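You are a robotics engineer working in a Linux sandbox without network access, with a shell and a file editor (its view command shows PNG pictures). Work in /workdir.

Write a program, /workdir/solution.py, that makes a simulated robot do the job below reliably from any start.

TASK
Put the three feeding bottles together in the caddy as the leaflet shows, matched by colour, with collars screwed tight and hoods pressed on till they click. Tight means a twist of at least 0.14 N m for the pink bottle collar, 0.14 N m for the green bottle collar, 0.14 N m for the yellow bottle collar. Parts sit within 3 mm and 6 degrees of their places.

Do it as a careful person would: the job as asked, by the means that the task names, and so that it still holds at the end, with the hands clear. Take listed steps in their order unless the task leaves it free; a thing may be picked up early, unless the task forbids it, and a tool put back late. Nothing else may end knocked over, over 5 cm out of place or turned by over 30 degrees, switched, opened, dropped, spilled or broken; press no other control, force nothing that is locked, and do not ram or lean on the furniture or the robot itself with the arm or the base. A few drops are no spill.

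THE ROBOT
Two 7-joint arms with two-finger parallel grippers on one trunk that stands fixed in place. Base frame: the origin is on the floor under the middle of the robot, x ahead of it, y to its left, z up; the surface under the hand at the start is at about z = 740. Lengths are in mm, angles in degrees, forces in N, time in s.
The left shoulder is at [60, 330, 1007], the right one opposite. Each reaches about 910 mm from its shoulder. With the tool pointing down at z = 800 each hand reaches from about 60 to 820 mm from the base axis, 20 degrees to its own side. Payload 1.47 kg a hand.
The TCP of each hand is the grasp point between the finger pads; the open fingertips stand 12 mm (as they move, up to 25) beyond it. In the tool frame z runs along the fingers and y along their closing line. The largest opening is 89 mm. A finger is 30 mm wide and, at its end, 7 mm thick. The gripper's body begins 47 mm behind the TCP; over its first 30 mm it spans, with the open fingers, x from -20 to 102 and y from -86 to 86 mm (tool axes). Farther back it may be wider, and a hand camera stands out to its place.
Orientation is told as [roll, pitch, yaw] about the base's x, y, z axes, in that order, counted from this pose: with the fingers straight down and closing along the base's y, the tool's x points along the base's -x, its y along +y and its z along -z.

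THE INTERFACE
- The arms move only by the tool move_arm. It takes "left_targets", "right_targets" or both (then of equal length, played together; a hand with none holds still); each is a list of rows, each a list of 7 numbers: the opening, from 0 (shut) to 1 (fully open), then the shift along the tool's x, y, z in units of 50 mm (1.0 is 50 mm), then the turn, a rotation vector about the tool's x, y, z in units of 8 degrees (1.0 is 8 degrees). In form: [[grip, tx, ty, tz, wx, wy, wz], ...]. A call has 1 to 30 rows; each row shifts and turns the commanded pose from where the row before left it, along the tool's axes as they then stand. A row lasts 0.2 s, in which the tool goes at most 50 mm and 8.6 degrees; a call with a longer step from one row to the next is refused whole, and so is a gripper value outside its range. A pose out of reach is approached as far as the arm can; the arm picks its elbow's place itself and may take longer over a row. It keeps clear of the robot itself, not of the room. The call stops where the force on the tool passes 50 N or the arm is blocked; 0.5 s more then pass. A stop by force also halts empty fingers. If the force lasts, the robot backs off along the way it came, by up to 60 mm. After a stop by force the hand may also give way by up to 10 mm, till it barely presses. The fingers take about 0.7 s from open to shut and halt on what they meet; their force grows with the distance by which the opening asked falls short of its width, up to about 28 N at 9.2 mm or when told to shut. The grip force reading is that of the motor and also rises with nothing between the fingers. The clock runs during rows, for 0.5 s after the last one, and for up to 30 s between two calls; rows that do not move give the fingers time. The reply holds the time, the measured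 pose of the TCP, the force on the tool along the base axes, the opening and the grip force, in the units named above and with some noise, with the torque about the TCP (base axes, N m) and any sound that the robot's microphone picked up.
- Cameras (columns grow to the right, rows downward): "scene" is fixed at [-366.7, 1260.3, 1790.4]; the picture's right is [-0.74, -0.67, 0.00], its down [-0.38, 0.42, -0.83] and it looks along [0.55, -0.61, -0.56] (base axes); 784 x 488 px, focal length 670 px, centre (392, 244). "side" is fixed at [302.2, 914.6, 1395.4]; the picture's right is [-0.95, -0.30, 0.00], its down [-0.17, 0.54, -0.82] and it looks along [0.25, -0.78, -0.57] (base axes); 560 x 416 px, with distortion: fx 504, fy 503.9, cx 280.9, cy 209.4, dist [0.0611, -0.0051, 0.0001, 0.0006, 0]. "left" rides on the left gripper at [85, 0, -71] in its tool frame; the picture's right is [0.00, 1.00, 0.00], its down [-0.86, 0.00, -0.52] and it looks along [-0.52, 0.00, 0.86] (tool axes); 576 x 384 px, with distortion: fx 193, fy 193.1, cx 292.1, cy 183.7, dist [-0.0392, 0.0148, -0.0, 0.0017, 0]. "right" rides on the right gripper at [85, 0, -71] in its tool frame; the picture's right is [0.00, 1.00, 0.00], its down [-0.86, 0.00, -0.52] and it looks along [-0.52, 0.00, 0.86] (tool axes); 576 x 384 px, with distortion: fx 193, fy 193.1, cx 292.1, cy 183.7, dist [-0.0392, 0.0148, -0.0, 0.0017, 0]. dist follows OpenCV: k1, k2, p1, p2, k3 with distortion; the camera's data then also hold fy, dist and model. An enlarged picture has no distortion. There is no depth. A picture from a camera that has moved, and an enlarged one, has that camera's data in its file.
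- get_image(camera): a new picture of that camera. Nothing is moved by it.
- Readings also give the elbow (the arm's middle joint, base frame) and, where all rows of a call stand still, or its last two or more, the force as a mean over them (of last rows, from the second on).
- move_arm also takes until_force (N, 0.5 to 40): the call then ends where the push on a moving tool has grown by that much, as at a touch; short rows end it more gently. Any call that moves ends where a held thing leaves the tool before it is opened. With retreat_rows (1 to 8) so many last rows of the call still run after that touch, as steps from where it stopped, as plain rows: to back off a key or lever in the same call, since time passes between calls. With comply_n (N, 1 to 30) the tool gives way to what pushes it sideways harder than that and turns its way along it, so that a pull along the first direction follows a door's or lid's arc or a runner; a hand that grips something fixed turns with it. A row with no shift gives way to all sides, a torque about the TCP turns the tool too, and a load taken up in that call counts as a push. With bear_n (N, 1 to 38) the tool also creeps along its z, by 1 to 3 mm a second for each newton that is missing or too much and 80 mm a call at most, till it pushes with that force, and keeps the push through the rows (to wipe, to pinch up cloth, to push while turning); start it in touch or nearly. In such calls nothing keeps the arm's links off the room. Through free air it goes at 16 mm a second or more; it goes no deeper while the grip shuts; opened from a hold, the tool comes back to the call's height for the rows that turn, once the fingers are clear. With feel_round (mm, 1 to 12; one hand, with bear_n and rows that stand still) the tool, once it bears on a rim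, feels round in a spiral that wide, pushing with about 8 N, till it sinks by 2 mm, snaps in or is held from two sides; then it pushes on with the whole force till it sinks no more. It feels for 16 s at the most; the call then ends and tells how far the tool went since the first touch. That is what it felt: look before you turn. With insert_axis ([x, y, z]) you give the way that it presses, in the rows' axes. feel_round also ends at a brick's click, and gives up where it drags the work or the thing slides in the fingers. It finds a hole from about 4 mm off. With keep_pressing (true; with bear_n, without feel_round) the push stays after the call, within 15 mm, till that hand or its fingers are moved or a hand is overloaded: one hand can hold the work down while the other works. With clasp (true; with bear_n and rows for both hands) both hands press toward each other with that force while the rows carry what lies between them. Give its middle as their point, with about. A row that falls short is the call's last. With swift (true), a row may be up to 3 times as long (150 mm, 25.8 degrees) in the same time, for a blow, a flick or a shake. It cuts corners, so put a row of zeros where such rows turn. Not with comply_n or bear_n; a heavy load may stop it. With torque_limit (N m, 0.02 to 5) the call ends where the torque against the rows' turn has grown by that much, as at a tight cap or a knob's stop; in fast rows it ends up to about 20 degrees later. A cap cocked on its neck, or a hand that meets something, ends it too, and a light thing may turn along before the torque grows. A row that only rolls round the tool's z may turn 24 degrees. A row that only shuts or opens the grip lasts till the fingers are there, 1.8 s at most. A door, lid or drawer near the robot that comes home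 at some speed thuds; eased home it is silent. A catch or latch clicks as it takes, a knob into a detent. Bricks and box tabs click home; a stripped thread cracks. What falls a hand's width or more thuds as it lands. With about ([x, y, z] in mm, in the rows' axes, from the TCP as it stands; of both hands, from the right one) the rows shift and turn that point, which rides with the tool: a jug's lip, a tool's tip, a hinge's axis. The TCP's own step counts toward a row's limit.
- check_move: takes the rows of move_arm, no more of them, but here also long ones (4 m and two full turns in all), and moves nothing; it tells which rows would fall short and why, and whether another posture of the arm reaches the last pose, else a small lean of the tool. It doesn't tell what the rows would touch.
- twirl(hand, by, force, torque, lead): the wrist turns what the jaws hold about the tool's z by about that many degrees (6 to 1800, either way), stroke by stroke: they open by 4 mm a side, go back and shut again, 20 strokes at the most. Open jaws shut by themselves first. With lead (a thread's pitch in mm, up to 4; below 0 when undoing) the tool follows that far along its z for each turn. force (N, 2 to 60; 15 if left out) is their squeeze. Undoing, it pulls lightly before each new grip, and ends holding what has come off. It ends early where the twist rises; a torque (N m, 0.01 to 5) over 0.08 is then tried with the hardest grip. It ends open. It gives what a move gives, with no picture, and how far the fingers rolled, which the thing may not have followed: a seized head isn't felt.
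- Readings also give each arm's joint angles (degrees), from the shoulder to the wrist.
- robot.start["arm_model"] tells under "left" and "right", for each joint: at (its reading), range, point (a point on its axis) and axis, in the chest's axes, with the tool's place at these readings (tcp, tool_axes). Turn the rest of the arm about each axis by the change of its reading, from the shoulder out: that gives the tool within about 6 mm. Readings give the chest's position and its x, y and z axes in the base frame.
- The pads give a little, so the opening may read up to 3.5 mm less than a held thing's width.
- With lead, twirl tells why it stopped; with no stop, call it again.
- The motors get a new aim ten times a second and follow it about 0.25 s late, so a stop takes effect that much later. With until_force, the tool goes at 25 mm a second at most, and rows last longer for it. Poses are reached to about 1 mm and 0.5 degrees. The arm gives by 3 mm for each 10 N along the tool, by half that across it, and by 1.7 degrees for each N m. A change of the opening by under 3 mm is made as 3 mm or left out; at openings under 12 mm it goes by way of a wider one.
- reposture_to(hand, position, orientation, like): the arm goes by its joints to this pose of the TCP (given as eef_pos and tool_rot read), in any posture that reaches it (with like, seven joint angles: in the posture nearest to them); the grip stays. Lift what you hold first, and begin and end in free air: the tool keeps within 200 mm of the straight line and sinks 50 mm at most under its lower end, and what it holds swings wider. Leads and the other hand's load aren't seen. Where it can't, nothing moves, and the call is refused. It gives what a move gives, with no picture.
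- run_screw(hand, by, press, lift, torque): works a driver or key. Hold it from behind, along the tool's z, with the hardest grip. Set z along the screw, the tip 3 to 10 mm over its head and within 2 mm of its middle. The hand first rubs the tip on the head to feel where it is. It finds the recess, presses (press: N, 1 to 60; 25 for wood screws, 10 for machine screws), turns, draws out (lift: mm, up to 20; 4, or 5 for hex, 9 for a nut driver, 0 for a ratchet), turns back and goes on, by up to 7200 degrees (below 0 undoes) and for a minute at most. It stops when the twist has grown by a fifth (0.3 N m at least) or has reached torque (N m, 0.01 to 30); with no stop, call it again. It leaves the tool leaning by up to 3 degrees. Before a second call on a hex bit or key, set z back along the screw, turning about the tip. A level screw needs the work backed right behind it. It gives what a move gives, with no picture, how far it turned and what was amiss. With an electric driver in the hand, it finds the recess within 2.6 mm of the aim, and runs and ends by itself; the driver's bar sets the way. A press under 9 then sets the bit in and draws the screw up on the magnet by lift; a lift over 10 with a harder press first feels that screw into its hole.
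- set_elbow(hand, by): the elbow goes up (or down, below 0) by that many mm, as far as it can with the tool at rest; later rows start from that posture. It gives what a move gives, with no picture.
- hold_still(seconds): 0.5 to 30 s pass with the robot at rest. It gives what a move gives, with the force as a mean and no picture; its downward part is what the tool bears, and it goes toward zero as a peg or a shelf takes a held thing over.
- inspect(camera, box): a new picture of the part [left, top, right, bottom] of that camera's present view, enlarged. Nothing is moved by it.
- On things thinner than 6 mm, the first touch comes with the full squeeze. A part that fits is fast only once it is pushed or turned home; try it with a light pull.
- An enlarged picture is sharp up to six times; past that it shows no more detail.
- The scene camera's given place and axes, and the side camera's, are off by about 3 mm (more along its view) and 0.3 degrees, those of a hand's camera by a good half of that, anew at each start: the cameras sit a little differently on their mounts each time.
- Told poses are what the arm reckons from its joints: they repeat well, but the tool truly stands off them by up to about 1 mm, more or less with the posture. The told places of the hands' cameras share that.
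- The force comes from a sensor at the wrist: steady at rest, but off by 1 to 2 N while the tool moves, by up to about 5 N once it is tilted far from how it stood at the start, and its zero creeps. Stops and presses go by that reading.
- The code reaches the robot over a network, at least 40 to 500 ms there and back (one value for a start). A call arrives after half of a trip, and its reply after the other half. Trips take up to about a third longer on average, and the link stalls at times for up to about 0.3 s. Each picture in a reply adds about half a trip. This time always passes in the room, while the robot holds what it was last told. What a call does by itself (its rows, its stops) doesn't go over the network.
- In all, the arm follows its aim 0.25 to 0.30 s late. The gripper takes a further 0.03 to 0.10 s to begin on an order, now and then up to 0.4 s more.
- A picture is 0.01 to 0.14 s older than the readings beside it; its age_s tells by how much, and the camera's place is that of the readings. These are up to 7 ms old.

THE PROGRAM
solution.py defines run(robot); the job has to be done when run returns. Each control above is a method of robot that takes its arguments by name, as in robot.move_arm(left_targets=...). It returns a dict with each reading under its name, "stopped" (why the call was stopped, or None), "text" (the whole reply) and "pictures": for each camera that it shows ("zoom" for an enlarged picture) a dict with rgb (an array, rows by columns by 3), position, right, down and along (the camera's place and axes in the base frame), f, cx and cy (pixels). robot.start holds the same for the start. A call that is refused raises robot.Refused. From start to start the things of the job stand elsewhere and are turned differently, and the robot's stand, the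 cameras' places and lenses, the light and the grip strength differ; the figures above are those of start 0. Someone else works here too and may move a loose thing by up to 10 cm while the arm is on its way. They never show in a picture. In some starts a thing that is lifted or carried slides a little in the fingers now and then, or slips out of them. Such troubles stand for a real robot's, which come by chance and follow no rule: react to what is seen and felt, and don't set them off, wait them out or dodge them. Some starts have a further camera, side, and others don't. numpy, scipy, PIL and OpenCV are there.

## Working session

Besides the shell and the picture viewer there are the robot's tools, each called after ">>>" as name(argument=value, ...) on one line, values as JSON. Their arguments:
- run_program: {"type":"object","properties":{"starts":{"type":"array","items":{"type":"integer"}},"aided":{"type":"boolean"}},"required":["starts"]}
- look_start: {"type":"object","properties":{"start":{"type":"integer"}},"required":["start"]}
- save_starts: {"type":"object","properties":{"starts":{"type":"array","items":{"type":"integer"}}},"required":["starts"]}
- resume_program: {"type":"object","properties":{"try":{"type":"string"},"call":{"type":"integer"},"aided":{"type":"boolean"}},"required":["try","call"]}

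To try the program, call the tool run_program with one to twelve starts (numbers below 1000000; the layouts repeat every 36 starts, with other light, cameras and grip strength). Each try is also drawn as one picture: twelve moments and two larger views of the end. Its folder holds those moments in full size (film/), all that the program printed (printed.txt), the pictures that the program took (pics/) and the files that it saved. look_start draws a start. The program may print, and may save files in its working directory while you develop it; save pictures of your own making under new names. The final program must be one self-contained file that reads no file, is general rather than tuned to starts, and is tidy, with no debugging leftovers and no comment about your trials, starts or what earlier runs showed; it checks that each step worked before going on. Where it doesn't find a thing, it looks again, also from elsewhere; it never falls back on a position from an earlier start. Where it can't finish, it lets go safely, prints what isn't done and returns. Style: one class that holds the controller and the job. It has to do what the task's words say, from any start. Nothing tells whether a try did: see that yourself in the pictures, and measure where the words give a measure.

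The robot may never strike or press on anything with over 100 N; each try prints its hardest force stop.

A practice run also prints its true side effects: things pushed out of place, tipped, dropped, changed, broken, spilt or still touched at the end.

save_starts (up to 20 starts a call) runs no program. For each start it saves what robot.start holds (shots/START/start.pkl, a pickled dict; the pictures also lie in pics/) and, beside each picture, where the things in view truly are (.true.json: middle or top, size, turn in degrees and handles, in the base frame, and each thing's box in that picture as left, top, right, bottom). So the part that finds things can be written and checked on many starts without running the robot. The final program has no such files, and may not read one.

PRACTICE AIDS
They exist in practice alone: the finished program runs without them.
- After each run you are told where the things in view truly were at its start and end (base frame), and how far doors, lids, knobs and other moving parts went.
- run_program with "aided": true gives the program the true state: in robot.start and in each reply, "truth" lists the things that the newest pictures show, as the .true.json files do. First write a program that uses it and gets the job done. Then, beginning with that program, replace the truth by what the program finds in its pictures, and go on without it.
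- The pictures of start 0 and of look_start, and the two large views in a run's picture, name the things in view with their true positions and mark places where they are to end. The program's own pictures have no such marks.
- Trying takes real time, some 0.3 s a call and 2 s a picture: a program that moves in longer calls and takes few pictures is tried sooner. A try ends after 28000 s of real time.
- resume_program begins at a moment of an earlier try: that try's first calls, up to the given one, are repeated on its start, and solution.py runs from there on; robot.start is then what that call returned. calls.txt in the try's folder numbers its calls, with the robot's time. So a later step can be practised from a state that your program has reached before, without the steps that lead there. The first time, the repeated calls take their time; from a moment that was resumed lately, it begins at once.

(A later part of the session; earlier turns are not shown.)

```bash
cd /workdir && sed -n 1,480p dev/p3_job.py
```

```text
# ---------------------------------------------------------------- arms
# A pose is [x, y, z, lean towards x, lean towards y, heading]. The heading is that of the tool's x, where
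# the camera sits; it is never wrapped, so that the wrist is not wound past its stop.

SIDES = {"left": 1, "right": -1}
SHOULDERS = {hand: np.array([60.0, side * 330, 1007]) for hand, side in SIDES.items()}
PARKED = {hand: np.array([380.0, side * 500, 1070, 30, 0, 0]) for hand, side in SIDES.items()}
PARKED_JOINTS = [5, -52, -31, 145, -17, 54, -14]
WIDE_OPEN = 89.0
CAMERA_PLACE = np.array([84.4, 0, -70.5])
CAMERA_AXES = np.array([[0, 1, 0], [-0.856, 0, -0.517], [-0.517, 0, 0.856]])
GIVE_DOWN, GIVE_SIDEWAYS = 0.77, 0.25  # mm by which the arm yields to a newton
TILTS = (0, 8, 15, 22, 30, 38, 46, 55, 64, 73, 82, 90, 100, 110, 120, 135, 150, 165, 180)
NO_WAY = 1000.0

# How far up a part the fingertips stay, its width there (give or take the slack), the openings that hold it and
# free it, and how far the tool can be tilted against its axis. A rough grip takes a lying part from any side.
Grip = functools.partial(Record, slack=4, shut=0, tilt=180, rough=False)
GRIPS = {
    "bottle": Grip(low=65, width=54, free=74, tilt=110),
    "tube": Grip(low=55.5, width=18, free=44, tilt=100),
    "teat": Grip(low=5.5, width=25, slack=7, shut=21, free=48, tilt=120),
    "collar": Grip(low=2, width=50.6, free=70),
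    "hood": Grip(low=9, width=49.5, shut=46, free=70),
}
STEM_GRIP = Grip(low=6, width=8, free=34)  # for a tube that rests on its knob
SCREW_GRIP = Grip(low=14, width=44.5, free=62)
PRESS_GRIP = Grip(low=50, width=0, free=0)
PUSH_GRIP = Grip(low=8, width=0, free=0)
# The slants at which a part may be let go on the table, each with its cost: up to 50 it falls upright.
SLANTS = {"bottle": {0: 0, 90: 35}, "tube": {0: 0, 73: 5}, "teat": {0: 0, 20: 2, 42: 5, 109: 60},
          "collar": {0: 0, 25: 2, 50: 6, 90: 60}, "hood": {0: 0, 12: 2, 25: 6, 90: 60}}
# The height of each part's foot once it is set in, and how far above that it is lined up.
SEATS = {"bottle": TABLE + 6, "tube": TABLE + 77, "teat": TABLE + 129.5, "collar": TABLE + 121, "hood": TABLE + 129}
LEAD_IN = {"bottle": 46, "tube": 16, "teat": 24, "collar": 20, "hood": 18}
# A part that comes to a stop less far above its seat than this has gone in.
CAUGHT = {"bottle": 20, "tube": 3, "teat": 12, "collar": 4, "hood": 3.5}
THREAD_PITCH, THREAD_TURN = 3.0, 720.0
TIGHT = 0.26  # N m, with a margin over the 0.14 asked for
PATIENCE = 14  # fresh starts in a row that get no further


def axes_of(pose):
    lean = Rotation.from_rotvec([pose[4], -pose[3], 0], degrees=True)
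    return (lean * Rotation.from_euler("z", pose[5], degrees=True)).as_matrix() * [1, -1, -1]


def pose_from(position, frame, near):
    """The pose of a tool frame, with the heading that lies nearest to the given one."""
    heading = bearing(frame_of(-frame[:, 2]).T @ frame[:, 0])
    lean = direction(90, bearing(frame[:, 2]))[:2] * tilt_of(-frame[:, 2])
    return np.array([*position, *lean, near + (heading - near + 180) % 360 - 180])


def shifted(pose, shift):
    return pose + np.append(shift, [0, 0, 0])


def close_to(pose, goal, within=3.0):
    return np.linalg.norm((pose - goal)[:3]) < within and np.abs(axes_of(pose) - axes_of(goal)).max() < 0.03


def path_of(start, poses, step=45.0, turn=8.0, drop=18.0):
    """The way through some poses in short steps, shortest downwards; a pose that is repeated is a short rest."""
    path = [start]
    for pose in poses:
        change = pose - path[-1]
        turning = np.hypot(*change[3:5]) + abs(change[5])
        count = max(np.linalg.norm(change[:3]) / step, turning / turn, -change[2] / drop, 1)
        path += list(np.linspace(path[-1], pose, int(np.ceil(count - 1e-6)) + 1)[1:])
    return path


def rows_of(path, opening):
    frames = [axes_of(pose) for pose in path]
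    return np.array([[opening / WIDE_OPEN, *(a.T @ (q - p)[:3] / 50), *(Rotation.from_matrix(a.T @ b).as_rotvec(degrees=True) / 8)]
                     for p, q, a, b in zip(path, path[1:], frames, frames[1:])]).tolist()


def fingertip(opening):
    """How far the fingertips stand beyond the TCP."""
    return np.sqrt(55 ** 2 - (opening / 2 - 9) ** 2) - 29.6


def grips_for(part):
    tilt = tilt_of(part.turn[:, 2])
    grip = STEM_GRIP if part.kind == "tube" and tilt > 100 else GRIPS[part.kind]
    rough = altered(grip, low=4, slack=WIDE_OPEN, shut=max(grip.shut - 4, 0), free=86, tilt=55, rough=True)
    return [grip, rough] if part.kind != "bottle" and 60 < tilt < 140 else [grip]


def grip_pose(hand, thing, grip, roll, tilt):
    """The pose that takes a thing from this side (roll), with the tool tilted against the thing's axis."""
    if grip.rough:
        thing = Record(foot=middle(thing) - UP * min(middle(thing)[2] - TABLE, 22), turn=np.eye(3))
    axis, across, tip = thing.turn[:, 2], thing.turn @ direction(90, roll), fingertip(grip.width)
    sin, cos = np.sin(np.radians(tilt)), np.cos(np.radians(tilt))
    x, z = across * cos + axis * sin, across * sin - axis * cos
    frame = np.column_stack([x, np.cross(z, x), z])
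    aside = np.clip(28 * sin, -7, 7) * (1 if axis[2] > -0.6 else -1)  # a tilted finger holds near its lower corner
    pad = thing.foot + axis * (grip.low + (15 - abs(aside)) * abs(sin) + 8 * abs(cos))
    position = pad - frame @ [-aside, 0, tip - 8]
    position[2] += np.clip(TABLE + 1.5 - (position[2] + tip * z[2] - 15 * abs(x[2])), 0, 7)
    return pose_from(position, frame, bearing(thing.foot - SHOULDERS[hand]))


@functools.lru_cache(None)
def hand_balls(width, free):
    """Balls (x, y, z, radius) that fill the hand as it shuts from one opening to the other."""
    balls, tip = [], fingertip(width)
    for side, x in itertools.product((-1, 1), (-11.5, -4, 4, 11.5)):
        balls += [(x, side * (o / 2 + 4.5), tip - z, 3.8) for o in (width, free) for z in (3.8, 11, 18)]
        balls += [(x * 0.7, side * (free / 2 + 8), tip - z, 7.5) for z in (28, 38, 48)]
    for side, x, k in itertools.product((-1, 1), (-8, 8), (0, 0.5, 1)):
        balls.append((x, side * ((1 - k) * (free / 2 + 14) + k * (52 + 0.36 * free)), (1 - k) * (tip - 58) - k * 54, 13))
    balls += [(x, y, z, 24) for x in (-15, 15) for y in (-34, 0, 34) for z in (-70, -100, -135)]
    balls += [(x, y, -70, 26) for x in (50, 82) for y in (-10, 10)]
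    balls += [(0, 0, z, 50) for z in (-175, -210, -245)]
    return np.array(balls, float)


def wrist_of(hand, pose):
    along = axes_of(pose)[:, 2]
    outward = unit((pose[:3] - SHOULDERS[hand]) * [1, 1, 0])
    outward = outward * max(-along[2], 0.05) + UP * (along @ outward)
    return pose[:3] - 247 * along - 76 * unit(outward - along * (outward @ along))


def stretch(hand, pose):
    """How far the wrist is from the shoulder; the arm spans 140 to 648."""
    return np.linalg.norm(wrist_of(hand, pose) - SHOULDERS[hand])


def arm_balls(hand, pose, grip):
    """Balls that fill hand, wrist and forearm in the base frame."""
    balls = hand_balls(grip.width, grip.free)
    wrist = wrist_of(hand, pose)
    forearm = wrist + np.outer((0, 60, 120, 180), unit(SHOULDERS[hand] + UP * 60 - wrist))
    return np.vstack([balls[:, :3] @ axes_of(pose).T + pose[:3], forearm]), np.append(balls[:, 3], [56] * 4)


def raised(hand, pose, ceiling, load):
    """The pose raised till the hand and its load are above the ceiling."""
    centres, radii = arm_balls(hand, pose, PRESS_GRIP)
    lowest = min((centres[:-3, 2] - radii[:-3]).min(), points_of(load)[:, 2].min() if load else np.inf)
    return shifted(pose, UP * max(0.0, ceiling - lowest))


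def posts_of(thing):
    """Upright posts (x, y, radius, top) that cover a thing."""
    axis, posts = thing.turn[:, 2], []
    for z0, r0, z1, r1, _ in PROFILES[thing.kind]:
        for k in np.linspace(0, 1, 2 + int((z1 - z0) * np.hypot(*axis[:2]) / 10)):
            centre, radius = thing.foot + axis * (z0 + k * (z1 - z0)), r0 + k * (r1 - r0)
            posts.append((*centre[:2], radius, centre[2] + radius * np.hypot(*axis[:2])))
    return posts


def clearance(centres, radii, blocks, posts=()):
    posts = np.array([*posts, (0, 0, 0, 0)])
    sideways = np.maximum(cdist(centres[:, :2], posts[:, :2]) - posts[:, 2], 0)
    gaps = np.hypot(sideways, np.maximum(centres[:, 2:] - posts[:, 3], 0)).min(1)
    for solid in blocks:
        gaps = np.minimum(gaps, (centres @ solid.planes[:, :3].T + solid.planes[:, 3]).max(1))
    return (gaps - radii).min()


def grip_cost(hand, thing, grip, roll, tilt, around, lifting=True):
    """How awkward it is to hold a thing like this: leaning, twisted, far, near or cramped."""
    pose = grip_pose(hand, thing, grip, roll, tilt)
    outward = bearing(pose[:3] - SHOULDERS[hand])
    twist, lean = abs(pose[5] - outward), np.hypot(*pose[3:5])
    if twist > 155 or lean > 85 or stretch(hand, pose) > 636:
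        return NO_WAY
    spans = stretch(hand, pose), stretch(hand, raised(hand, pose, around.ceiling, thing if lifting else None))
    centres, radii = arm_balls(hand, pose, grip)
    if max(spans) > 638 or min(spans) < 185 or (centres[:, 2] - radii * np.where(radii > 8, 1.3, 1)).min() < TABLE + 0.5:
        return NO_WAY
    gap = clearance(centres, radii * np.where(radii > 20, 1.2, 1), around.blocks, around.posts)
    askew = abs((bearing(pose[3:5]) - outward + 180) % 360 - 180)
    rolled = abs(axes_of(pose)[2, 1])
    return (0.25 * lean + 1.2 * max(0, lean - 55) + 0.003 * lean * askew + 40 * rolled
            + 0.03 * twist + 0.3 * max(0, twist - 120)
            + 0.15 * max(0, max(spans) - 600) + 0.1 * max(0, 280 - min(spans))
            + 0.5 * max(0, 14 - max(gap, 0)) ** 2 + NO_WAY * (gap < 1))


def roll_costs(hand, thing, grip, tilt, around, lifting=True):
    """The cost of each side from which a hand can come to a thing."""
    first = bearing(thing.foot - SHOULDERS[hand]) if upright(thing) else bearing(thing.turn[2])
    return {roll: grip_cost(hand, thing, grip, roll, tilt, around, lifting) for roll in first + np.arange(-180, 180, 15)}


def best_grips(thing, grip, tilts, around):
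    """The best cost and roll for each hand and tilt with which a part can be held."""
    grips = {(hand, tilt): min((cost, roll) for roll, cost in roll_costs(hand, thing, grip, tilt, around).items())
             for hand, tilt in itertools.product(SIDES, tilts)}
    return {hold: best for hold, best in grips.items() if best[0] < NO_WAY}


def spot_cost(spot, around):
    """How cramped or outlying a place on the table is."""
    room = clearance(np.array([[*spot[:2], TABLE + 5]]), 0, around.blocks, around.posts)
    inside = -(around.area @ [*spot[:2], 1]).max()
    return 0.2 * max(0, 110 - room) + 2 * max(0, 55 - room) + 0.25 * max(0, 60 - inside) + 0.02 * abs(spot[0] - 540)


def free_spots(around):
    """Some roomy places on the table, well apart, each with its cost."""
    grid = np.array(list(itertools.product(range(380, 760, 30), range(-540, 541, 30), [TABLE])))
    spots = []
    for spot in sorted(grid, key=lambda spot: spot_cost(spot, around)):
        if len(spots) < 6 and all(np.linalg.norm(spot - other) > 80 for other, _ in spots):
            spots.append((spot, spot_cost(spot, around)))
    return spots


def name_of(kind, colour):
    return f"the {colour} bottle" if kind == "bottle" else f"the {kind} of the {colour} bottle"


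class BottleJob:
    """The controller and the job. A step that goes wrong raises RuntimeError and is then begun anew."""

    def __init__(self, robot):
        self.robot = robot
        self.reply = robot.start
        self.pose = {}  # where each hand has been told to be
        for hand, side in SIDES.items():
            outward = bearing(self.reply[hand + "_eef_pos"] - SHOULDERS[hand])
            self.pose[hand] = self.measured(hand, outward + side * self.reply[hand + "_joint angles"][6])
        self.opening = dict.fromkeys(SIDES, WIDE_OPEN)
        self.white, self.mount, self.lens = {}, {}, {}
        self.things, self.fixtures, self.area = [], [], None
        self.held = None
        self.clicked = False
        self.turned = dict.fromkeys(COLOURS, 0.0)
        self.tries = collections.Counter()
        self.done = set()

    # ------------------------------------------------------------ moving

    def measured(self, hand, heading=None):
        frame = Rotation.from_euler("xyz", self.reply[hand + "_tool_rot"], degrees=True).as_matrix() * [-1, 1, -1]
        return pose_from(self.reply[hand + "_eef_pos"], frame, self.pose[hand][5] if heading is None else heading)

    def load(self, hand, pose):
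        """The part in a hand as it would be with the hand at this pose."""
        if not (self.held and self.held.hand == hand):
            return None
        frame = axes_of(pose)
        return altered(self.held.part, foot=pose[:3] + frame @ self.held.foot, turn=frame @ self.held.turn)

    def listen(self, reply):
        self.clicked |= any(line.startswith("heard") and ("snap" in line or "click" in line)
                            for line in reply["text"].splitlines())
        return reply

    def move(self, hand, *poses, **guard):
        """Moves through the poses. With a guard it tells whether that ended the move."""
        path = path_of(self.pose[hand], poses, step=8.0 if "until_force" in guard else 45.0)
        for k in range(0, len(path) - 1, 30):
            leg = path[k:k + 31]
            self.reply = self.listen(self.robot.move_arm(**{hand + "_targets": rows_of(leg, self.opening[hand])}, **guard))
            stopped, now = self.reply["stopped"], self.measured(hand, leg[len(leg) // 2][5])
            short = "out of reach" in self.reply["text"] and not close_to(now, leg[-1])
            self.pose[hand] = now if stopped or short else leg[-1].copy()
            if stopped and "left the tool" in stopped:
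                note_lost(self)
                self.held = None
                raise RuntimeError("a part has slipped out of the fingers")
            load = self.load(hand, now)
            if load:
                self.held.part.foot, self.held.part.turn = load.foot, load.turn
            if stopped and "asked" not in stopped:
                raise RuntimeError(f"the {hand} arm has been stopped ({stopped})")
            if stopped:
                if "until_force" in guard:
                    self.pose[hand][3:] = leg[-1][3:]
                return True
            if short:
                break
        return False

    def settle(self, hand):
        """In free air: takes the hand's measured pose as the one that it has been told."""
        self.pose[hand] = self.measured(hand)

    def nudge(self, hand, shift):
        goal = shifted(self.pose[hand], shift)
        self.move(hand, goal, goal)

    def lower(self, hand, by, force):
        """Goes down till something is touched, and tells whether it was."""
        return self.move(hand, shifted(self.pose[hand], -UP * by), until_force=force)

    def fingers(self, hand, opening):
        """Opens or shuts the fingers, and gives the opening that they come to."""
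        self.opening[hand] = opening
        self.move(hand, self.pose[hand])
        return self.reply[hand + "_opening"]

    def force(self, hand, zero=np.zeros(3)):
        """The force on the tool, less a reading in free air that is given in the tool's axes."""
        return self.reply[hand + "_force"] - axes_of(self.measured(hand)) @ zero

    def free_force(self, hand):
        self.move(hand, *[self.pose[hand]] * 3)
        return self.force(hand) @ axes_of(self.measured(hand))

    def ceiling(self):
        """The height above which a hand and its load pass over everything."""
        standing = [t for t in self.things if not (self.held and t is self.held.part)]
        return max([TABLE + 121] + [post[3] for t in standing for post in posts_of(t)]) + 28

    def above(self, hand, pose):
        return raised(hand, pose, self.ceiling(), self.load(hand, pose))

    def room_at(self, hand, pose):
        """How far a hand and its load are from the rack and the leaflet."""
        load = self.load(hand, pose)
        room = clearance(*arm_balls(hand, pose, SCREW_GRIP), self.fixtures)
        return min(room, clearance(points_of(load), 0, self.fixtures)) if load else room

    def rise(self, hand):
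        high = self.above(hand, self.pose[hand])
        if high[2] > self.pose[hand][2] + 2:
            self.move(hand, high)
        self.settle(hand)

    def route(self, hand, goal):
        """A way above everything to a pose, drawn back towards the robot if the leaflet is near it."""
        start = self.pose[hand]
        enough = min(25, self.room_at(hand, start) - 3, self.room_at(hand, goal) - 3)
        for limit in (1200, 800, 720, 640, 560):
            turns = [np.append(limit, pose[1:]) for pose in (start, goal) if pose[0] > limit]
            path = [self.above(hand, pose) for pose in path_of(start, turns + [goal], 42, 7.5)[1:]]
            if min(self.room_at(hand, pose) for pose in path) > enough:
                break
        return path

    def travel(self, hand, pose):
        """Goes up, and over to above this pose, with the other arm out of the way."""
        if pose is not PARKED[hand]:
            self.make_way_for(hand)
        self.rise(hand)
        goal = self.above(hand, pose)
        for _ in range(3):
            self.move(hand, *self.route(hand, goal), goal)
            self.settle(hand)
            if close_to(self.pose[hand], goal, 10):
                return
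        raise RuntimeError(f"the {hand} arm does not get there")

    def make_way_for(self, hand):
        for other in SIDES:
            if other != hand and not self.parked(other):
                self.park(other)

    def parked(self, hand):
        return np.linalg.norm(self.pose[hand] - PARKED[hand]) < 15

    def park(self, hand):
        self.travel(hand, PARKED[hand])
        if np.abs(np.subtract(self.reply[hand + "_joint angles"], PARKED_JOINTS)).max() > 25:
            note("reposture", hand, np.array(self.reply[hand + "_joint angles"]))
            with contextlib.suppress(self.robot.Refused):
                self.reply = self.robot.reposture_to(hand=hand, position=list(self.reply[hand + "_eef_pos"]),
                                                     orientation=list(self.reply[hand + "_tool_rot"]), like=PARKED_JOINTS)
                self.pose[hand] = self.measured(hand)
            note("   now", np.array(self.reply[hand + "_joint angles"]), self.pose[hand])

    # ------------------------------------------------------------ looking

    def picture(self, hand, box=(0, 0, 576, 384)):
        return self.listen(self.robot.inspect(camera=hand, box=[int(v) for v in box]))["pictures"]["zoom"]

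    def foresee(self, hand, pose):
        """A blank view from where a hand's camera would be."""
        frame = axes_of(pose)
        right, down, along = CAMERA_AXES @ frame.T
        blank = dict(self.lens[hand], rgb=np.ones((384, 576, 3)), position=pose[:3] + frame @ CAMERA_PLACE,
                     right=right, down=down, along=along)
        return new_view(blank, np.ones(3), np.zeros(3))

    def look(self, hand, *things):
        """A view from a hand's camera, enlarged round the things if any are given."""
        box = (0, 0, 576, 384)
        if things:
            pixels = project(self.foresee(hand, self.pose[hand]), np.vstack([points_of(t) for t in things]))
            low, high = pixels.min(0) - 16, pixels.max(0) + 16
            half = np.clip(((high - low) / [6, 4]).max(), 20, 96) * np.array([3, 2])
            centre = np.clip((low + high) / 2, half, [576, 384] - half)
            box = (*(centre - half), *(centre + half))
        return new_view(self.picture(hand, box), self.white[hand], self.mount[hand])

    def blocks(self):
        rings = [t.foot for t in self.things if t.kind == "ring"]
        caddy = [block(np.mean(rings, 0), bearing(rings[2] - rings[0]), box_corners(272, 82, CADDY_TOP))] if rings else []
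        return self.fixtures + caddy

    def in_slot(self, kind, slot):
        return next((t for t in self.things if t.kind == kind and t.slot == slot), None)

    def top_of(self, slot):
        return next(filter(None, (self.in_slot(kind, slot) for kind in (*STEPS[::-1], "ring"))))

    def slot_under(self, thing):
        return next((t.slot for t in self.things if t.kind == "ring" and apart(t, thing) < 36), None)

    def seated(self, kind, slot):
        """A part as it is to sit in a slot."""
        under = self.in_slot("bottle", slot) or self.in_slot("ring", slot)
        part = new_thing(kind, PART_COLOURS.get(kind, slot), under.foot)
        part.foot[2] = SEATS[kind]
        return part

    def showing(self):
        """The things that are not covered by a part set on them."""
        covers = {"tube": "teat", "teat": "hood"}
        return [t for t in self.things if not (t.slot and self.in_slot(covers.get(t.kind), t.slot))]

    def refit(self, views, thing, ways=SLIDES):
        """The thing where the views put it, how well it suits them there, and how much of it should show."""
        others, blocks = [t for t in self.showing() if t is not thing], self.blocks()
        shown = likeness(windows(views, thing, 8, others, blocks), thing)[1]
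        for margin in (14, 6) if shown > 40 else ():
            thing = fit(windows(views, thing, margin, others, blocks), thing, ways, margin / 5)
        return thing, likeness(windows(views, thing, 8, others, blocks), thing)[0], shown

    def sighting(self, views, thing, ways=SLIDES, within=12):
        """The thing where the views put it (where it was, if too little shows), or None if it is not near there."""
        seen, score, shown = self.refit(views, thing, ways)
        note_fit(seen, score, shown, thing)
        if shown < 150:
            return thing
        return seen if score > 0.4 and apart(seen, thing) < within else None

    def adopt(self, thing, seen):
        """Takes over where a thing has been seen; what shares its hole goes along."""
        for other in self.things:
            if thing.slot and other.slot == thing.slot:
                other.foot = np.append(seen.foot[:2], other.foot[2])
        thing.foot, thing.turn = seen.foot, seen.turn

    def confirm(self, views, thing, ways=SLIDES, within=12):
        seen = self.sighting(views, thing, ways, within)
        if not seen:
            raise RuntimeError(f"a {thing.kind} is not where it was")
        self.adopt(thing, seen)

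    def unseat(self, part, trouble):
        """A part that fails a check counts as loose again, so that it is looked for and set in anew."""
        slot, part.slot = part.slot, None
        self.done.discard((part.kind, slot))
        raise RuntimeError(f"{name_of(part.kind, slot)} {trouble}")

    def vantage(self, hand, pose, target):
        """The pose above or near this one from which the camera sees most of a target."""
        pose = self.above(hand, pose)
        best = -1, pose
        for back in (0, -40, 60, -100, 120, -170, 170):
            there = shifted(pose, -direction(90, pose[5]) * back)
            if best[0] < 350 * (1 + bool(self.held)) and 185 < stretch(hand, there) < 638 and self.room_at(hand, there) > 20:
                others = [self.load(hand, there) if self.held and t is self.held.part else t for t in self.showing()]
                shown = likeness(windows([self.foresee(hand, there)], target, 6, others, self.blocks()), target)[1]
                best = (shown, there) if shown > 1.25 * best[0] else best
        return best[1]

    def calibrate(self, hand, pictures):
        self.white[hand] = table_colour(pictures)
        self.lens[hand] = {key: pictures[0][key] for key in ("f", "cx", "cy")}
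        view = new_view(self.picture(hand, (166, 150, 418, 318)), self.white[hand], np.zeros(3))
        now = self.measured(hand)
        self.mount[hand] = mount_offset(view, now[:3], axes_of(now))
        note("mount", hand, self.mount[hand])

    def overview(self):
```

```bash
cd /workdir && sed -n 480,966p dev/p3_job.py
```

```text
    def overview(self):
        """Views of the table from eight places, which differ a little from one time to the next."""
        aside = direction(90, 137 * self.tries["overview"]) * [25, 45, 0] * bool(self.tries["overview"])
        self.tries["overview"] += 1
        for hand in sorted(SIDES, key=self.parked):
            self.opening[hand] = WIDE_OPEN
            self.park(hand)
        views = []
        for hand, side in SIDES.items():
            pictures = []
            for x, y in ((400, 430), (400, 130), (620, 130), (620, 430)):
                self.move(hand, shifted(np.array([x, side * y, 1070, 33, 0, 0]), aside))
                pictures.append(self.picture(hand))
            if hand not in self.mount:
                self.calibrate(hand, pictures)
            views += [new_view(picture, self.white[hand], self.mount[hand]) for picture in pictures]
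            note_pictures(hand, pictures)
            self.park(hand)
        return views

    def follow_caddy(self, views):
        """Finds the caddy, unless it is seen to stand where it stood."""
        if self.things and sum(bool(self.sighting(views, self.top_of(slot))) for slot in COLOURS) >= 2:
            return
        rings = find_rings(views)
        if not rings:
            raise RuntimeError("the caddy is not in sight")
        self.things = self.things or rings
        for ring in rings:
            self.adopt(self.in_slot("ring", ring.slot), ring)

    def survey(self):
        """Finds the caddy and the loose parts, and checks what has been put into the caddy."""
        views = self.overview()
        self.fixtures = max(self.fixtures, find_fixtures(views), key=len)
        self.things = [t for t in self.things if t.slot]
        self.follow_caddy(views)
        missing = {slot: [kind for kind in STEPS if not self.in_slot(kind, slot)] for slot in COLOURS}
        wanted = [(kind, PART_COLOURS.get(kind, slot)) for slot in COLOURS for kind in missing[slot]]
        hints = [self.seated(kinds[0], slot) for slot, kinds in missing.items() if kinds]
        self.things += search(views, wanted, hints, self.showing(), self.blocks())
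        note_survey(self, wanted)
        if self.area is None:
            self.area = ConvexHull([t.foot[:2] for t in self.things], qhull_options="QJ").equations
        for top in map(self.top_of, COLOURS):
            seen = self.sighting(views, top)
            if seen and apart(seen, top) > 3:
                self.adopt(top, seen)
            if not seen and top.kind != "ring":
                self.unseat(top, "is no longer in its place")

    def rests_as_thought(self, view, part):
        """Checks at close range how a part rests, and takes over what is found."""
        if part.reviewed:
            return True
        part.reviewed = True
        score = self.refit([view], part, ways_of(part))[1]
        other_score, other = best_rest([view], part, [t for t in self.showing() if t is not part], self.blocks())
        note_review(part, score, other_score, other)
        if upright(part) and max(score, other_score) < 0.62:
            raise RuntimeError(f"a {part.kind} is not where it seemed to be")
        if other_score < max(score + 0.025, 0.75) or other.turn[:, 2] @ part.turn[:, 2] > 0.94:
            return True
        self.adopt(part, other)
        return False

    def check_neighbours(self, hand, part):
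        view = self.look(hand)
        for thing in self.things:
            if not thing.slot and 0 < apart(thing, part) < 200:
                _, score, shown = self.refit([view], thing)
                if score < 0.25 and shown > 400:
                    raise RuntimeError(f"a {thing.kind} is no longer where it was")

    # ------------------------------------------------------------ planning

    def surroundings(self, thing):
        """What a hand has to keep clear of while it works on this thing."""
        slot = self.slot_under(thing)
        others = [t for t in self.things if t is not thing and t.kind != "ring" and not (slot and self.slot_under(t) == slot)]
        return Record(posts=[post for t in others for post in posts_of(t)], blocks=self.blocks(),
                      ceiling=self.ceiling(), area=self.area)

    def picks(self, part, grip, signs=(1, -1)):
        tilts = {sign * tilt for tilt in TILTS for sign in signs if tilt <= grip.tilt}
        return best_grips(part, grip, tilts, self.surroundings(part))

    def new_plan(self, part, goal, slot, grip, hold, pick, put):
        """A way to bring a part to a goal. What has been tried before costs more, so that tries differ."""
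        return Record(part=part, goal=goal, slot=slot, grip=grip, hand=hold[0], tilt=hold[1],
                      pick_roll=pick[1], put_roll=put[1], cost=pick[0] + put[0] + 5 * self.tries[part.kind, slot, hold])

    def plans_to_seat(self, parts, slots):
        """Plans that bring one of the parts straight to its slot and leave a way for the others."""
        kind, plans = parts[0].kind, {}
        grip, steepest = GRIPS[kind], 95 if kind in ("bottle", "tube") else 15
        picks = [self.picks(part, grip, (1,) if upright(part) else (1, -1)) if tilt_of(part.turn[:, 2]) < steepest else {}
                 for part in parts]
        tilts = {tilt for holds in picks for _, tilt in holds if abs(tilt) < 85}
        for slot in slots:
            goal = self.seated(kind, slot)
            puts = best_grips(goal, grip, tilts, self.surroundings(goal))
            in_the_way = [t for t in self.things if not t.slot and self.slot_under(t) == slot]
            for k, part in enumerate(parts):
                if part.colour == goal.colour and all(t is part for t in in_the_way):
                    plans[k, slot] = [self.new_plan(part, goal, slot, grip, hold, pick, puts[hold])
                                      for hold, pick in picks[k].items() if hold in puts]
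        matchings = ([plans[pair] for pair in zip(order, slots) if plans.get(pair)]
                     for order in itertools.permutations(range(len(COLOURS)), len(slots)))
        return sum(min(matchings, key=lambda m: sum(min(plan.cost for plan in pair) - NO_WAY for pair in m)), [])

    def plans_to_table(self, part):
        """Plans that set a part down on a free spot, upright if it can be done, to be taken anew from there."""
        around, plans = self.surroundings(part), []
        spots, detours = free_spots(around), self.tries["detour", part.kind]
        for grip in grips_for(part):
            slants = {tilt_of(part.turn[:, 2]): 70} if grip.rough else SLANTS[part.kind]
            for (hand, tilt), pick in sorted(self.picks(part, grip).items(), key=lambda item: item[1])[:14]:
                options = []
                for (spot, extra), slant, turn in itertools.product(spots, slants, range(0, 360, 45)):
                    heading = bearing(spot - SHOULDERS[hand]) + turn
                    goal = new_thing(part.kind, part.colour, spot, slant, heading)
                    goal.foot[:2] += (spot - middle(goal))[:2]
                    extra += (30 + slants[slant]) * (1 + detours / 2)
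                    extra += 10 * (1 + direction(90, turn)[0]) * (slant > 60)  # best with its top to the robot
                    for roll in heading + np.array([pick[1] - bearing(part.turn[:, 2])] if grip.rough else [0, 180]):
                        put = grip_cost(hand, goal, grip, roll, tilt, around) + extra, roll
                        options.append(self.new_plan(part, goal, None, grip, (hand, tilt), pick, put))
                plans.append(min(options, key=lambda plan: plan.cost))
        return plans

    def plans_to_push(self, part):
        """Plans that push a part out of a cramped place with the shut fingers; these stand in for the part."""
        around, plans = self.surroundings(part), []
        centre, points = np.append(middle(part)[:2], TABLE), points_of(part)
        for heading, length in itertools.product(range(0, 360, 20), (70, 150)):
            way = direction(90, heading)
            if min(clearance(points + way * k * length, 0, around.blocks, around.posts) for k in (0.3, 0.6, 1)) < -6:
                continue
            behind = ((points - centre) @ way).min() - 18
            stops = [altered(part, foot=centre + way * (behind + k * (length + 10)), turn=np.eye(3)) for k in (0, 0.5, 1)]
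            extra = 3 * spot_cost(centre + way * length, around) + 0.05 * length
            for hand, tilt, side in itertools.product(SIDES, (0, 12, -12, 25, -25, 40, -40), (90, -90)):
                cost = max(grip_cost(hand, stop, PUSH_GRIP, heading + side, tilt, around) for stop in stops)
                plans.append(self.new_plan(stops[0], stops[-1], None, PUSH_GRIP, (hand, tilt),
                                           (cost, heading + side), (extra, heading + side)))
        return plans

    def plans(self, kind, slots):
        """Lists of plans, the most direct first; the last ones clear the way to a part or to a slot."""
        parts = [t for t in self.things if t.kind == kind and not t.slot]
        if parts:
            yield self.plans_to_seat(parts, slots) + sum((self.plans_to_table(t) for t in parts if not upright(t)), [])
            for part in filter(upright, parts):
                yield self.plans_to_table(part)
            for thing in self.things:
                if not thing.slot and thing.kind != kind and (self.slot_under(thing) or min(apart(thing, t) for t in parts) < 110):
                    yield self.plans_to_table(thing)
            for thing in self.things:
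                if not thing.slot and thing.kind == kind:
                    yield self.plans_to_push(thing)

    def choose(self, kind, slots):
        for plans in self.plans(kind, slots):
            for plan in sorted(plans, key=lambda plan: plan.cost)[:25]:
                if plan.cost < NO_WAY and self.within_reach(plan):
                    self.tries[plan.part.kind, plan.slot, (plan.hand, plan.tilt)] += 1
                    self.tries["detour", plan.part.kind] += not plan.slot
                    return plan
        raise RuntimeError(f"no {kind} is in sight and within reach")

    def pick_pose(self, plan):
        return grip_pose(plan.hand, plan.part, plan.grip, plan.pick_roll, plan.tilt)

    def put_pose(self, plan):
        return grip_pose(plan.hand, plan.goal, plan.grip, plan.put_roll, plan.tilt)

    def within_reach(self, plan):
        """Asks the robot whether the arm can follow the whole way."""
        hand, pick, put = plan.hand, self.pick_pose(plan), self.put_pose(plan)
        self.make_way_for(hand)
        over_pick, over_put = raised(hand, pick, self.ceiling(), plan.part), raised(hand, put, self.ceiling(), plan.goal)
        rows = rows_of(path_of(self.pose[hand], [over_pick, pick, over_pick, over_put, put], 150, 45, 150), WIDE_OPEN)
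        verdict = self.robot.check_move(**{hand + "_targets": rows[:30]})["text"]
        note_check(plan, verdict)
        return "fall short" not in verdict

    # ------------------------------------------------------------ handling

    def pick(self, plan):
        """Takes a part up, and tells whether it did: one that rests otherwise than thought needs a new plan."""
        hand, part, grip = plan.hand, plan.part, plan.grip
        self.opening[hand] = grip.free
        self.travel(hand, self.vantage(hand, self.pick_pose(plan), part))
        view = self.look(hand, part)
        if not self.rests_as_thought(view, part):
            return False
        self.confirm([view], part, ways_of(part), within=20)
        self.check_neighbours(hand, part)
        goal = self.pick_pose(plan)
        height = max(post[3] for post in posts_of(part)) + 35 - goal[2]
        self.move(hand, shifted(goal, UP * (self.pose[hand][2] - goal[2])), shifted(goal, UP * height))
        if self.lower(hand, height, 6) and self.pose[hand][2] > goal[2] + 4:
            raise RuntimeError(f"the fingers have met something beside a {part.kind}")
        self.settle(hand)
        self.confirm([self.look(hand, part)] + [view] * (not upright(part)), part, within=8)
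        off = (self.pick_pose(plan) - self.pose[hand])[:3]
        if np.linalg.norm(off) > 1.2:
            self.nudge(hand, off)
        width = self.fingers(hand, grip.shut)
        note("width", width, self.reply[hand + "_grasp_force"], off)
        if abs(width - grip.width) > grip.slack:
            raise RuntimeError(f"the fingers have not got the {part.kind}")
        now = self.measured(hand)
        frame, centred = axes_of(now), [1, grip.rough, 1]
        self.held = Record(hand=hand, part=part, grip=grip, foot=frame.T @ (part.foot - now[:3]) * centred,
                           turn=frame_of(unit(frame.T @ part.turn[:, 2] * centred)),
                           origin=self.pose[hand].copy(), stood=upright(part), tries=0)
        self.rise(hand)
        return True

    def check_load(self, view, any_way=False):
        """Checks that the part is in the fingers; tells whether it has slid down (or any way), and follows that."""
        held, part = self.held, self.held.part
        now = self.measured(held.hand)
        frame = axes_of(now)
        ways = [[*frame[:, 0], 0, 0, 0], [*frame[:, 2], 0, 0, 0], [0, 0, 0, *frame[:, 1] * 2]] if any_way else SHIFTS[2:]
        before = likeness(windows([view], part, 8), part)[0]
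        seen, score, shown = self.refit([view], part, ways)
        note_held(self, seen, before, score, shown)
        if abs(self.reply[held.hand + "_opening"] - held.grip.width) > held.grip.slack or (shown > 300 and score < 0.3):
            raise RuntimeError(f"the {part.kind} is no longer right in the fingers")
        moved = score > before + 0.14 if any_way else part.foot[2] - seen.foot[2] > 3 + np.hypot(*now[3:5]) / 10
        if shown < 200 or score < 0.5 or not moved:
            return False
        if seen.turn[:, 2] @ part.turn[:, 2] < 0.85:
            raise RuntimeError(f"the {part.kind} has swung round in the fingers")
        held.foot, held.turn = frame.T @ (seen.foot - now[:3]), frame.T @ seen.turn
        part.foot, part.turn = seen.foot, seen.turn
        return True

    def release(self):
        hand, grip = self.held.hand, self.held.grip
        self.held = None
        self.fingers(hand, grip.free)
        self.rise(hand)

    def put_down(self, pose):
        """Sets the held part on the table with the hand at about this pose, or in the end just where it is."""
        hand = self.held.hand
        self.held.tries += 1
        if self.held.tries < 3:
            self.travel(hand, pose)
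        if not self.lower(hand, self.pose[hand][2] - pose[2] - 20, 7):
            self.lower(hand, 30, 3)
        self.release()

    def push(self, plan):
        hand, start = plan.hand, self.pick_pose(plan)
        self.opening[hand] = 0
        self.travel(hand, start)
        if not self.lower(hand, self.pose[hand][2] - start[2], 5):
            self.move(hand, self.put_pose(plan), until_force=8)
        self.rise(hand)

    def line_up(self, hand, foot):
        """Brings the held part upright, and its foot to a place."""
        part, pose = self.held.part, self.pose[hand]
        if tilt_of(part.turn[:, 2]) > 1.5:
            pose = pose_from(pose[:3], frame_of(part.turn[:, 2]).T @ axes_of(pose), pose[5])
        self.move(hand, shifted(pose, (foot - self.load(hand, pose).foot) * [1, 1, 0]))
        if part.foot[2] > foot[2] + 8 and self.lower(hand, part.foot[2] - foot[2], 7):
            raise RuntimeError(f"the {part.kind} has met something on its way down")
        for _ in range(3):
            if np.linalg.norm(foot - part.foot) > 0.5:
                self.nudge(hand, foot - part.foot)
        if np.linalg.norm(foot - part.foot) > 3:
            raise RuntimeError(f"the {hand} arm does not get there")

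    def feel_in(self, hand, seat):
        """Lowers the held part onto its seat, and tells whether it went in. On a rim it is tried to each side.

        The height of a part that was lying is not known as well: if it gets no deeper anywhere, it is in."""
        part, heights = self.held.part, []
        circles = [direction(90, a) * r for r, n in ((1.5, 6), (3.0, 10)) for a in np.arange(0, 360, 360 / n)]
        for offset in (np.zeros(3), *circles, np.zeros(3)):
            if heights:
                self.nudge(hand, UP * 2)
                self.nudge(hand, (seat + offset - part.foot) * [1, 1, 0])
            if not self.lower(hand, part.foot[2] - seat[2] + 14, 4):
                return False
            heights.append(part.foot[2] - seat[2])
            note("touch", part.foot - seat, self.reply[hand + "_force"])
            if heights[-1] < CAUGHT[part.kind] or heights[-1] < min(heights[0] - 3.5, 12):
                return True
        return not self.held.stood and heights[-1] < 12

    def place(self, plan):
        hand, part, slot, kind = plan.hand, plan.part, plan.slot, plan.part.kind
        target = self.in_slot({"bottle": "ring", "teat": "tube", "hood": "collar"}.get(kind, "bottle"), slot)
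        self.travel(hand, self.vantage(hand, self.put_pose(plan), target))
        view = self.look(hand, target, part)
        self.check_load(view, any_way=not self.held.stood)
        self.confirm([view], target)
        seat = np.append(target.foot[:2], SEATS[kind])
        self.clicked = False
        self.line_up(hand, seat + UP * LEAD_IN[kind])
        if self.check_load(self.look(hand, part)):
            self.line_up(hand, seat + UP * LEAD_IN[kind])
        if not self.feel_in(hand, seat):
            self.tries["refused", slot] += 1
            if kind in ("teat", "collar") and self.tries["refused", slot] % 2 == 0:
                self.unseat(self.top_of(slot), "seems to sit askew")
            raise RuntimeError(f"{name_of(kind, slot)} does not go in")
        self.release()
        part.foot, part.turn, part.slot = seat, np.eye(3), slot
        if kind == "tube":  # its stem and plug are now inside the bottle
            part.points, part.coloured = part.points[2:], part.coloured[2:]
        if not self.sighting([self.look(hand, part)], part, within=4):
            self.unseat(part, "does not sit right")

    def work_pose(self, thing, grip, span=0):
        """The hand, tilt and range of rolls (high to low) with which to work on a thing in the caddy."""
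        around, options = self.surroundings(thing), []
        for hand, tilt in itertools.product(SIDES, TILTS[:7]):
            costs = roll_costs(hand, thing, grip, tilt, around, False)
            best = min(costs, key=costs.get)
            runs = (list(run) for _, run in itertools.groupby(sorted(costs), lambda roll: costs[roll] < costs[best] + 14))
            run = next(run for run in runs if best in run) if span else [best]
            cost = (costs[best] + 0.5 * max(0, span - np.ptp(run)) + NO_WAY * (np.ptp(run) < span / 5)
                    + 3 * self.parked(hand) + 5 * self.tries[grip.low, thing.slot, hand, tilt])
            options.append((cost, hand, tilt, run[-1], run[0]))
        cost, hand, tilt, first, last = min(options)
        if cost >= NO_WAY:
            raise RuntimeError(f"{name_of(thing.kind, thing.slot)} is out of reach")
        self.tries[grip.low, thing.slot, hand, tilt] += 1
        return hand, tilt, first, last

    def go_to_work(self, hand, thing, pose):
        """Goes above a thing in the caddy and measures its place from there."""
        self.opening[hand] = SCREW_GRIP.free
        self.travel(hand, pose)
        self.confirm([self.look(hand, thing)], thing)

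    def bear_down(self, hand, push, zero):
        """Presses straight down with a force, giving way to what pushes sideways."""
        for _ in range(5):
            force = self.force(hand, zero)
            if abs(force[2] - push) < 3 and np.hypot(*force[:2]) < 5:
                return
            self.nudge(hand, np.append(force[:2] * GIVE_SIDEWAYS, max((force[2] - push) * GIVE_DOWN, -14)))
        if self.force(hand, zero)[2] < push - 6:
            raise RuntimeError("the fingers slide off the work")

    def stroke(self, hand, collar, tilt, last):
        """Turns a collar as far as the arm goes, and tells whether it has got tight.

        The push keeps the bottle from turning along. The twist has to be reached twice in a row."""
        slot, zero, stops = collar.slot, self.free_force(hand), 0
        if abs(self.fingers(hand, 0) - SCREW_GRIP.width) > 3:
            if not self.turned[slot]:
                self.unseat(collar, "does not sit right")
            raise RuntimeError(f"the fingers have not got {name_of('collar', slot)}")
        while self.pose[hand][5] > last + 2 and stops < 2:
            firm = stops or self.turned[slot] > THREAD_TURN - 60
            self.bear_down(hand, (28 if self.turned[slot] < THREAD_TURN + 150 else 36) if firm else 14, zero)
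            roll = self.pose[hand][5]
            give = (self.pose[hand] - grip_pose(hand, collar, SCREW_GRIP, roll, tilt))[:3]
            angles = np.minimum(np.arange(1, 12) * (3 if firm else 7), roll - last)
            if not firm:
                angles = np.minimum(angles, THREAD_TURN - 55 - self.turned[slot])
            stopped = self.move(hand, *[shifted(grip_pose(hand, collar, SCREW_GRIP, roll - angle, tilt), give - UP * THREAD_PITCH * angle / 360)
                                        for angle in np.unique(angles)], torque_limit=TIGHT)
            stops = stops + 1 if stopped else 0
            self.turned[slot] += roll - self.pose[hand][5]
            collar.foot[2] = SEATS["collar"] - THREAD_PITCH * min(self.turned[slot], THREAD_TURN) / 360
            note("   turn", self.turned[slot], stopped, self.force(hand, zero), give, self.measured(hand)[2] - grip_pose(hand, collar, SCREW_GRIP, self.pose[hand][5], tilt)[2])
        self.move(hand, grip_pose(hand, collar, SCREW_GRIP, self.pose[hand][5], tilt))
        self.fingers(hand, SCREW_GRIP.free)
        return stops == 2

    def screw(self, slot):
        collar = self.in_slot("collar", slot)
        hand, tilt, first, last = self.work_pose(collar, SCREW_GRIP, span=120)
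        note("screw", hand, tilt, first, last)

        def at(roll):
            return grip_pose(hand, collar, SCREW_GRIP, roll, tilt)

        self.go_to_work(hand, collar, at((first + last) / 2))
        self.move(hand, shifted(at((first + last) / 2), UP * 25))
        self.lower(hand, 24, 6)
        while self.turned[slot] < 2 * THREAD_TURN:
            roll = self.pose[hand][5]
            self.move(hand, *map(at, np.linspace(roll, first, 2 + int(abs(first - roll) / 7.5))), at(first))
            self.settle(hand)
            self.move(hand, at(first))
            if self.stroke(hand, collar, tilt, last):
                return self.rise(hand)
        self.turned[slot] = 0.0
        self.unseat(collar, "does not get tight")

    def press(self, slot):
        """Presses a hood with the shut fingertips till it clicks."""
        hood = self.in_slot("hood", slot)
        hand, tilt, roll, _ = self.work_pose(hood, PRESS_GRIP)
        self.go_to_work(hand, hood, grip_pose(hand, hood, PRESS_GRIP, roll, tilt))
        self.fingers(hand, 0)
        rest = shifted(grip_pose(hand, hood, PRESS_GRIP, roll, tilt), UP * 12)
        self.move(hand, rest)
        zero = self.free_force(hand)
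        self.lower(hand, 22, 4)
        note("hood top", hand, tilt, self.measured(hand)[:3] - rest[:3] + UP * 12, self.clicked)
        for _ in range(16):
            force = self.force(hand, zero)
            note("   press", force, self.measured(hand)[:3] - rest[:3] + UP * 12, self.clicked)
            if self.clicked or force[2] > 42:
                break
            self.nudge(hand, np.append(force[:2] * GIVE_SIDEWAYS, -min(5.0, (45 - force[2]) * GIVE_DOWN)))
        self.move(hand, rest)
        self.rise(hand)
        if not self.clicked:
            self.unseat(hood, "does not click")
        hood.foot[2] -= 1

    def recover(self):
        """After a setback: puts back what a hand still holds, and takes the hands up."""
        if self.held:
            self.put_down(self.held.origin)
        for hand in SIDES:
            if self.opening[hand] < 40:
                self.fingers(hand, 70)
            self.rise(hand)

    # ------------------------------------------------------------ the job

    def undone(self):
        return [(kind, slot) for kind in STEPS for slot in COLOURS if (kind, slot) not in self.done]

    def work(self):
        """Goes through the leaflet's steps, till all is done or a part has been set down to be taken anew."""
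        while self.undone():
            kind = self.undone()[0][0]
            slots = [slot for step, slot in self.undone() if step == kind]
            slot = next((slot for slot in slots if self.in_slot(kind, slot)), None)
            if not slot:
                plan = self.choose(kind, slots)
                note_plan(self, plan)
                if plan.grip is PUSH_GRIP:
                    return self.push(plan)
                if not self.pick(plan):
                    continue
                if not plan.slot:
                    return self.put_down(self.put_pose(plan))
                self.place(plan)
                slot = plan.slot
            if kind == "collar":
                self.screw(slot)
            if kind == "hood":
                self.press(slot)
            self.done.add((kind, slot))

    def run(self):
        setbacks = most_done = 0
        while setbacks < PATIENCE:
            try:
                self.recover()
                self.survey()
                if not self.undone():
                    break
                self.work()
            except (RuntimeError, self.robot.Refused) as setback:
                print("Setback:", setback)
            setbacks = 0 if len(self.done) > most_done else setbacks + 1
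            most_done = max(most_done, len(self.done))
        try:
            self.recover()
            for hand in sorted(SIDES, key=self.parked):
                self.park(hand)
        except (RuntimeError, self.robot.Refused) as setback:
            print("The hands are not clear:", setback)
        left = [name_of(*step) for step in self.undone()]
        print("Not done: " + ", ".join(left) if left else "All three bottles are put together.")


def run(robot):
    BottleJob(robot).run()
```

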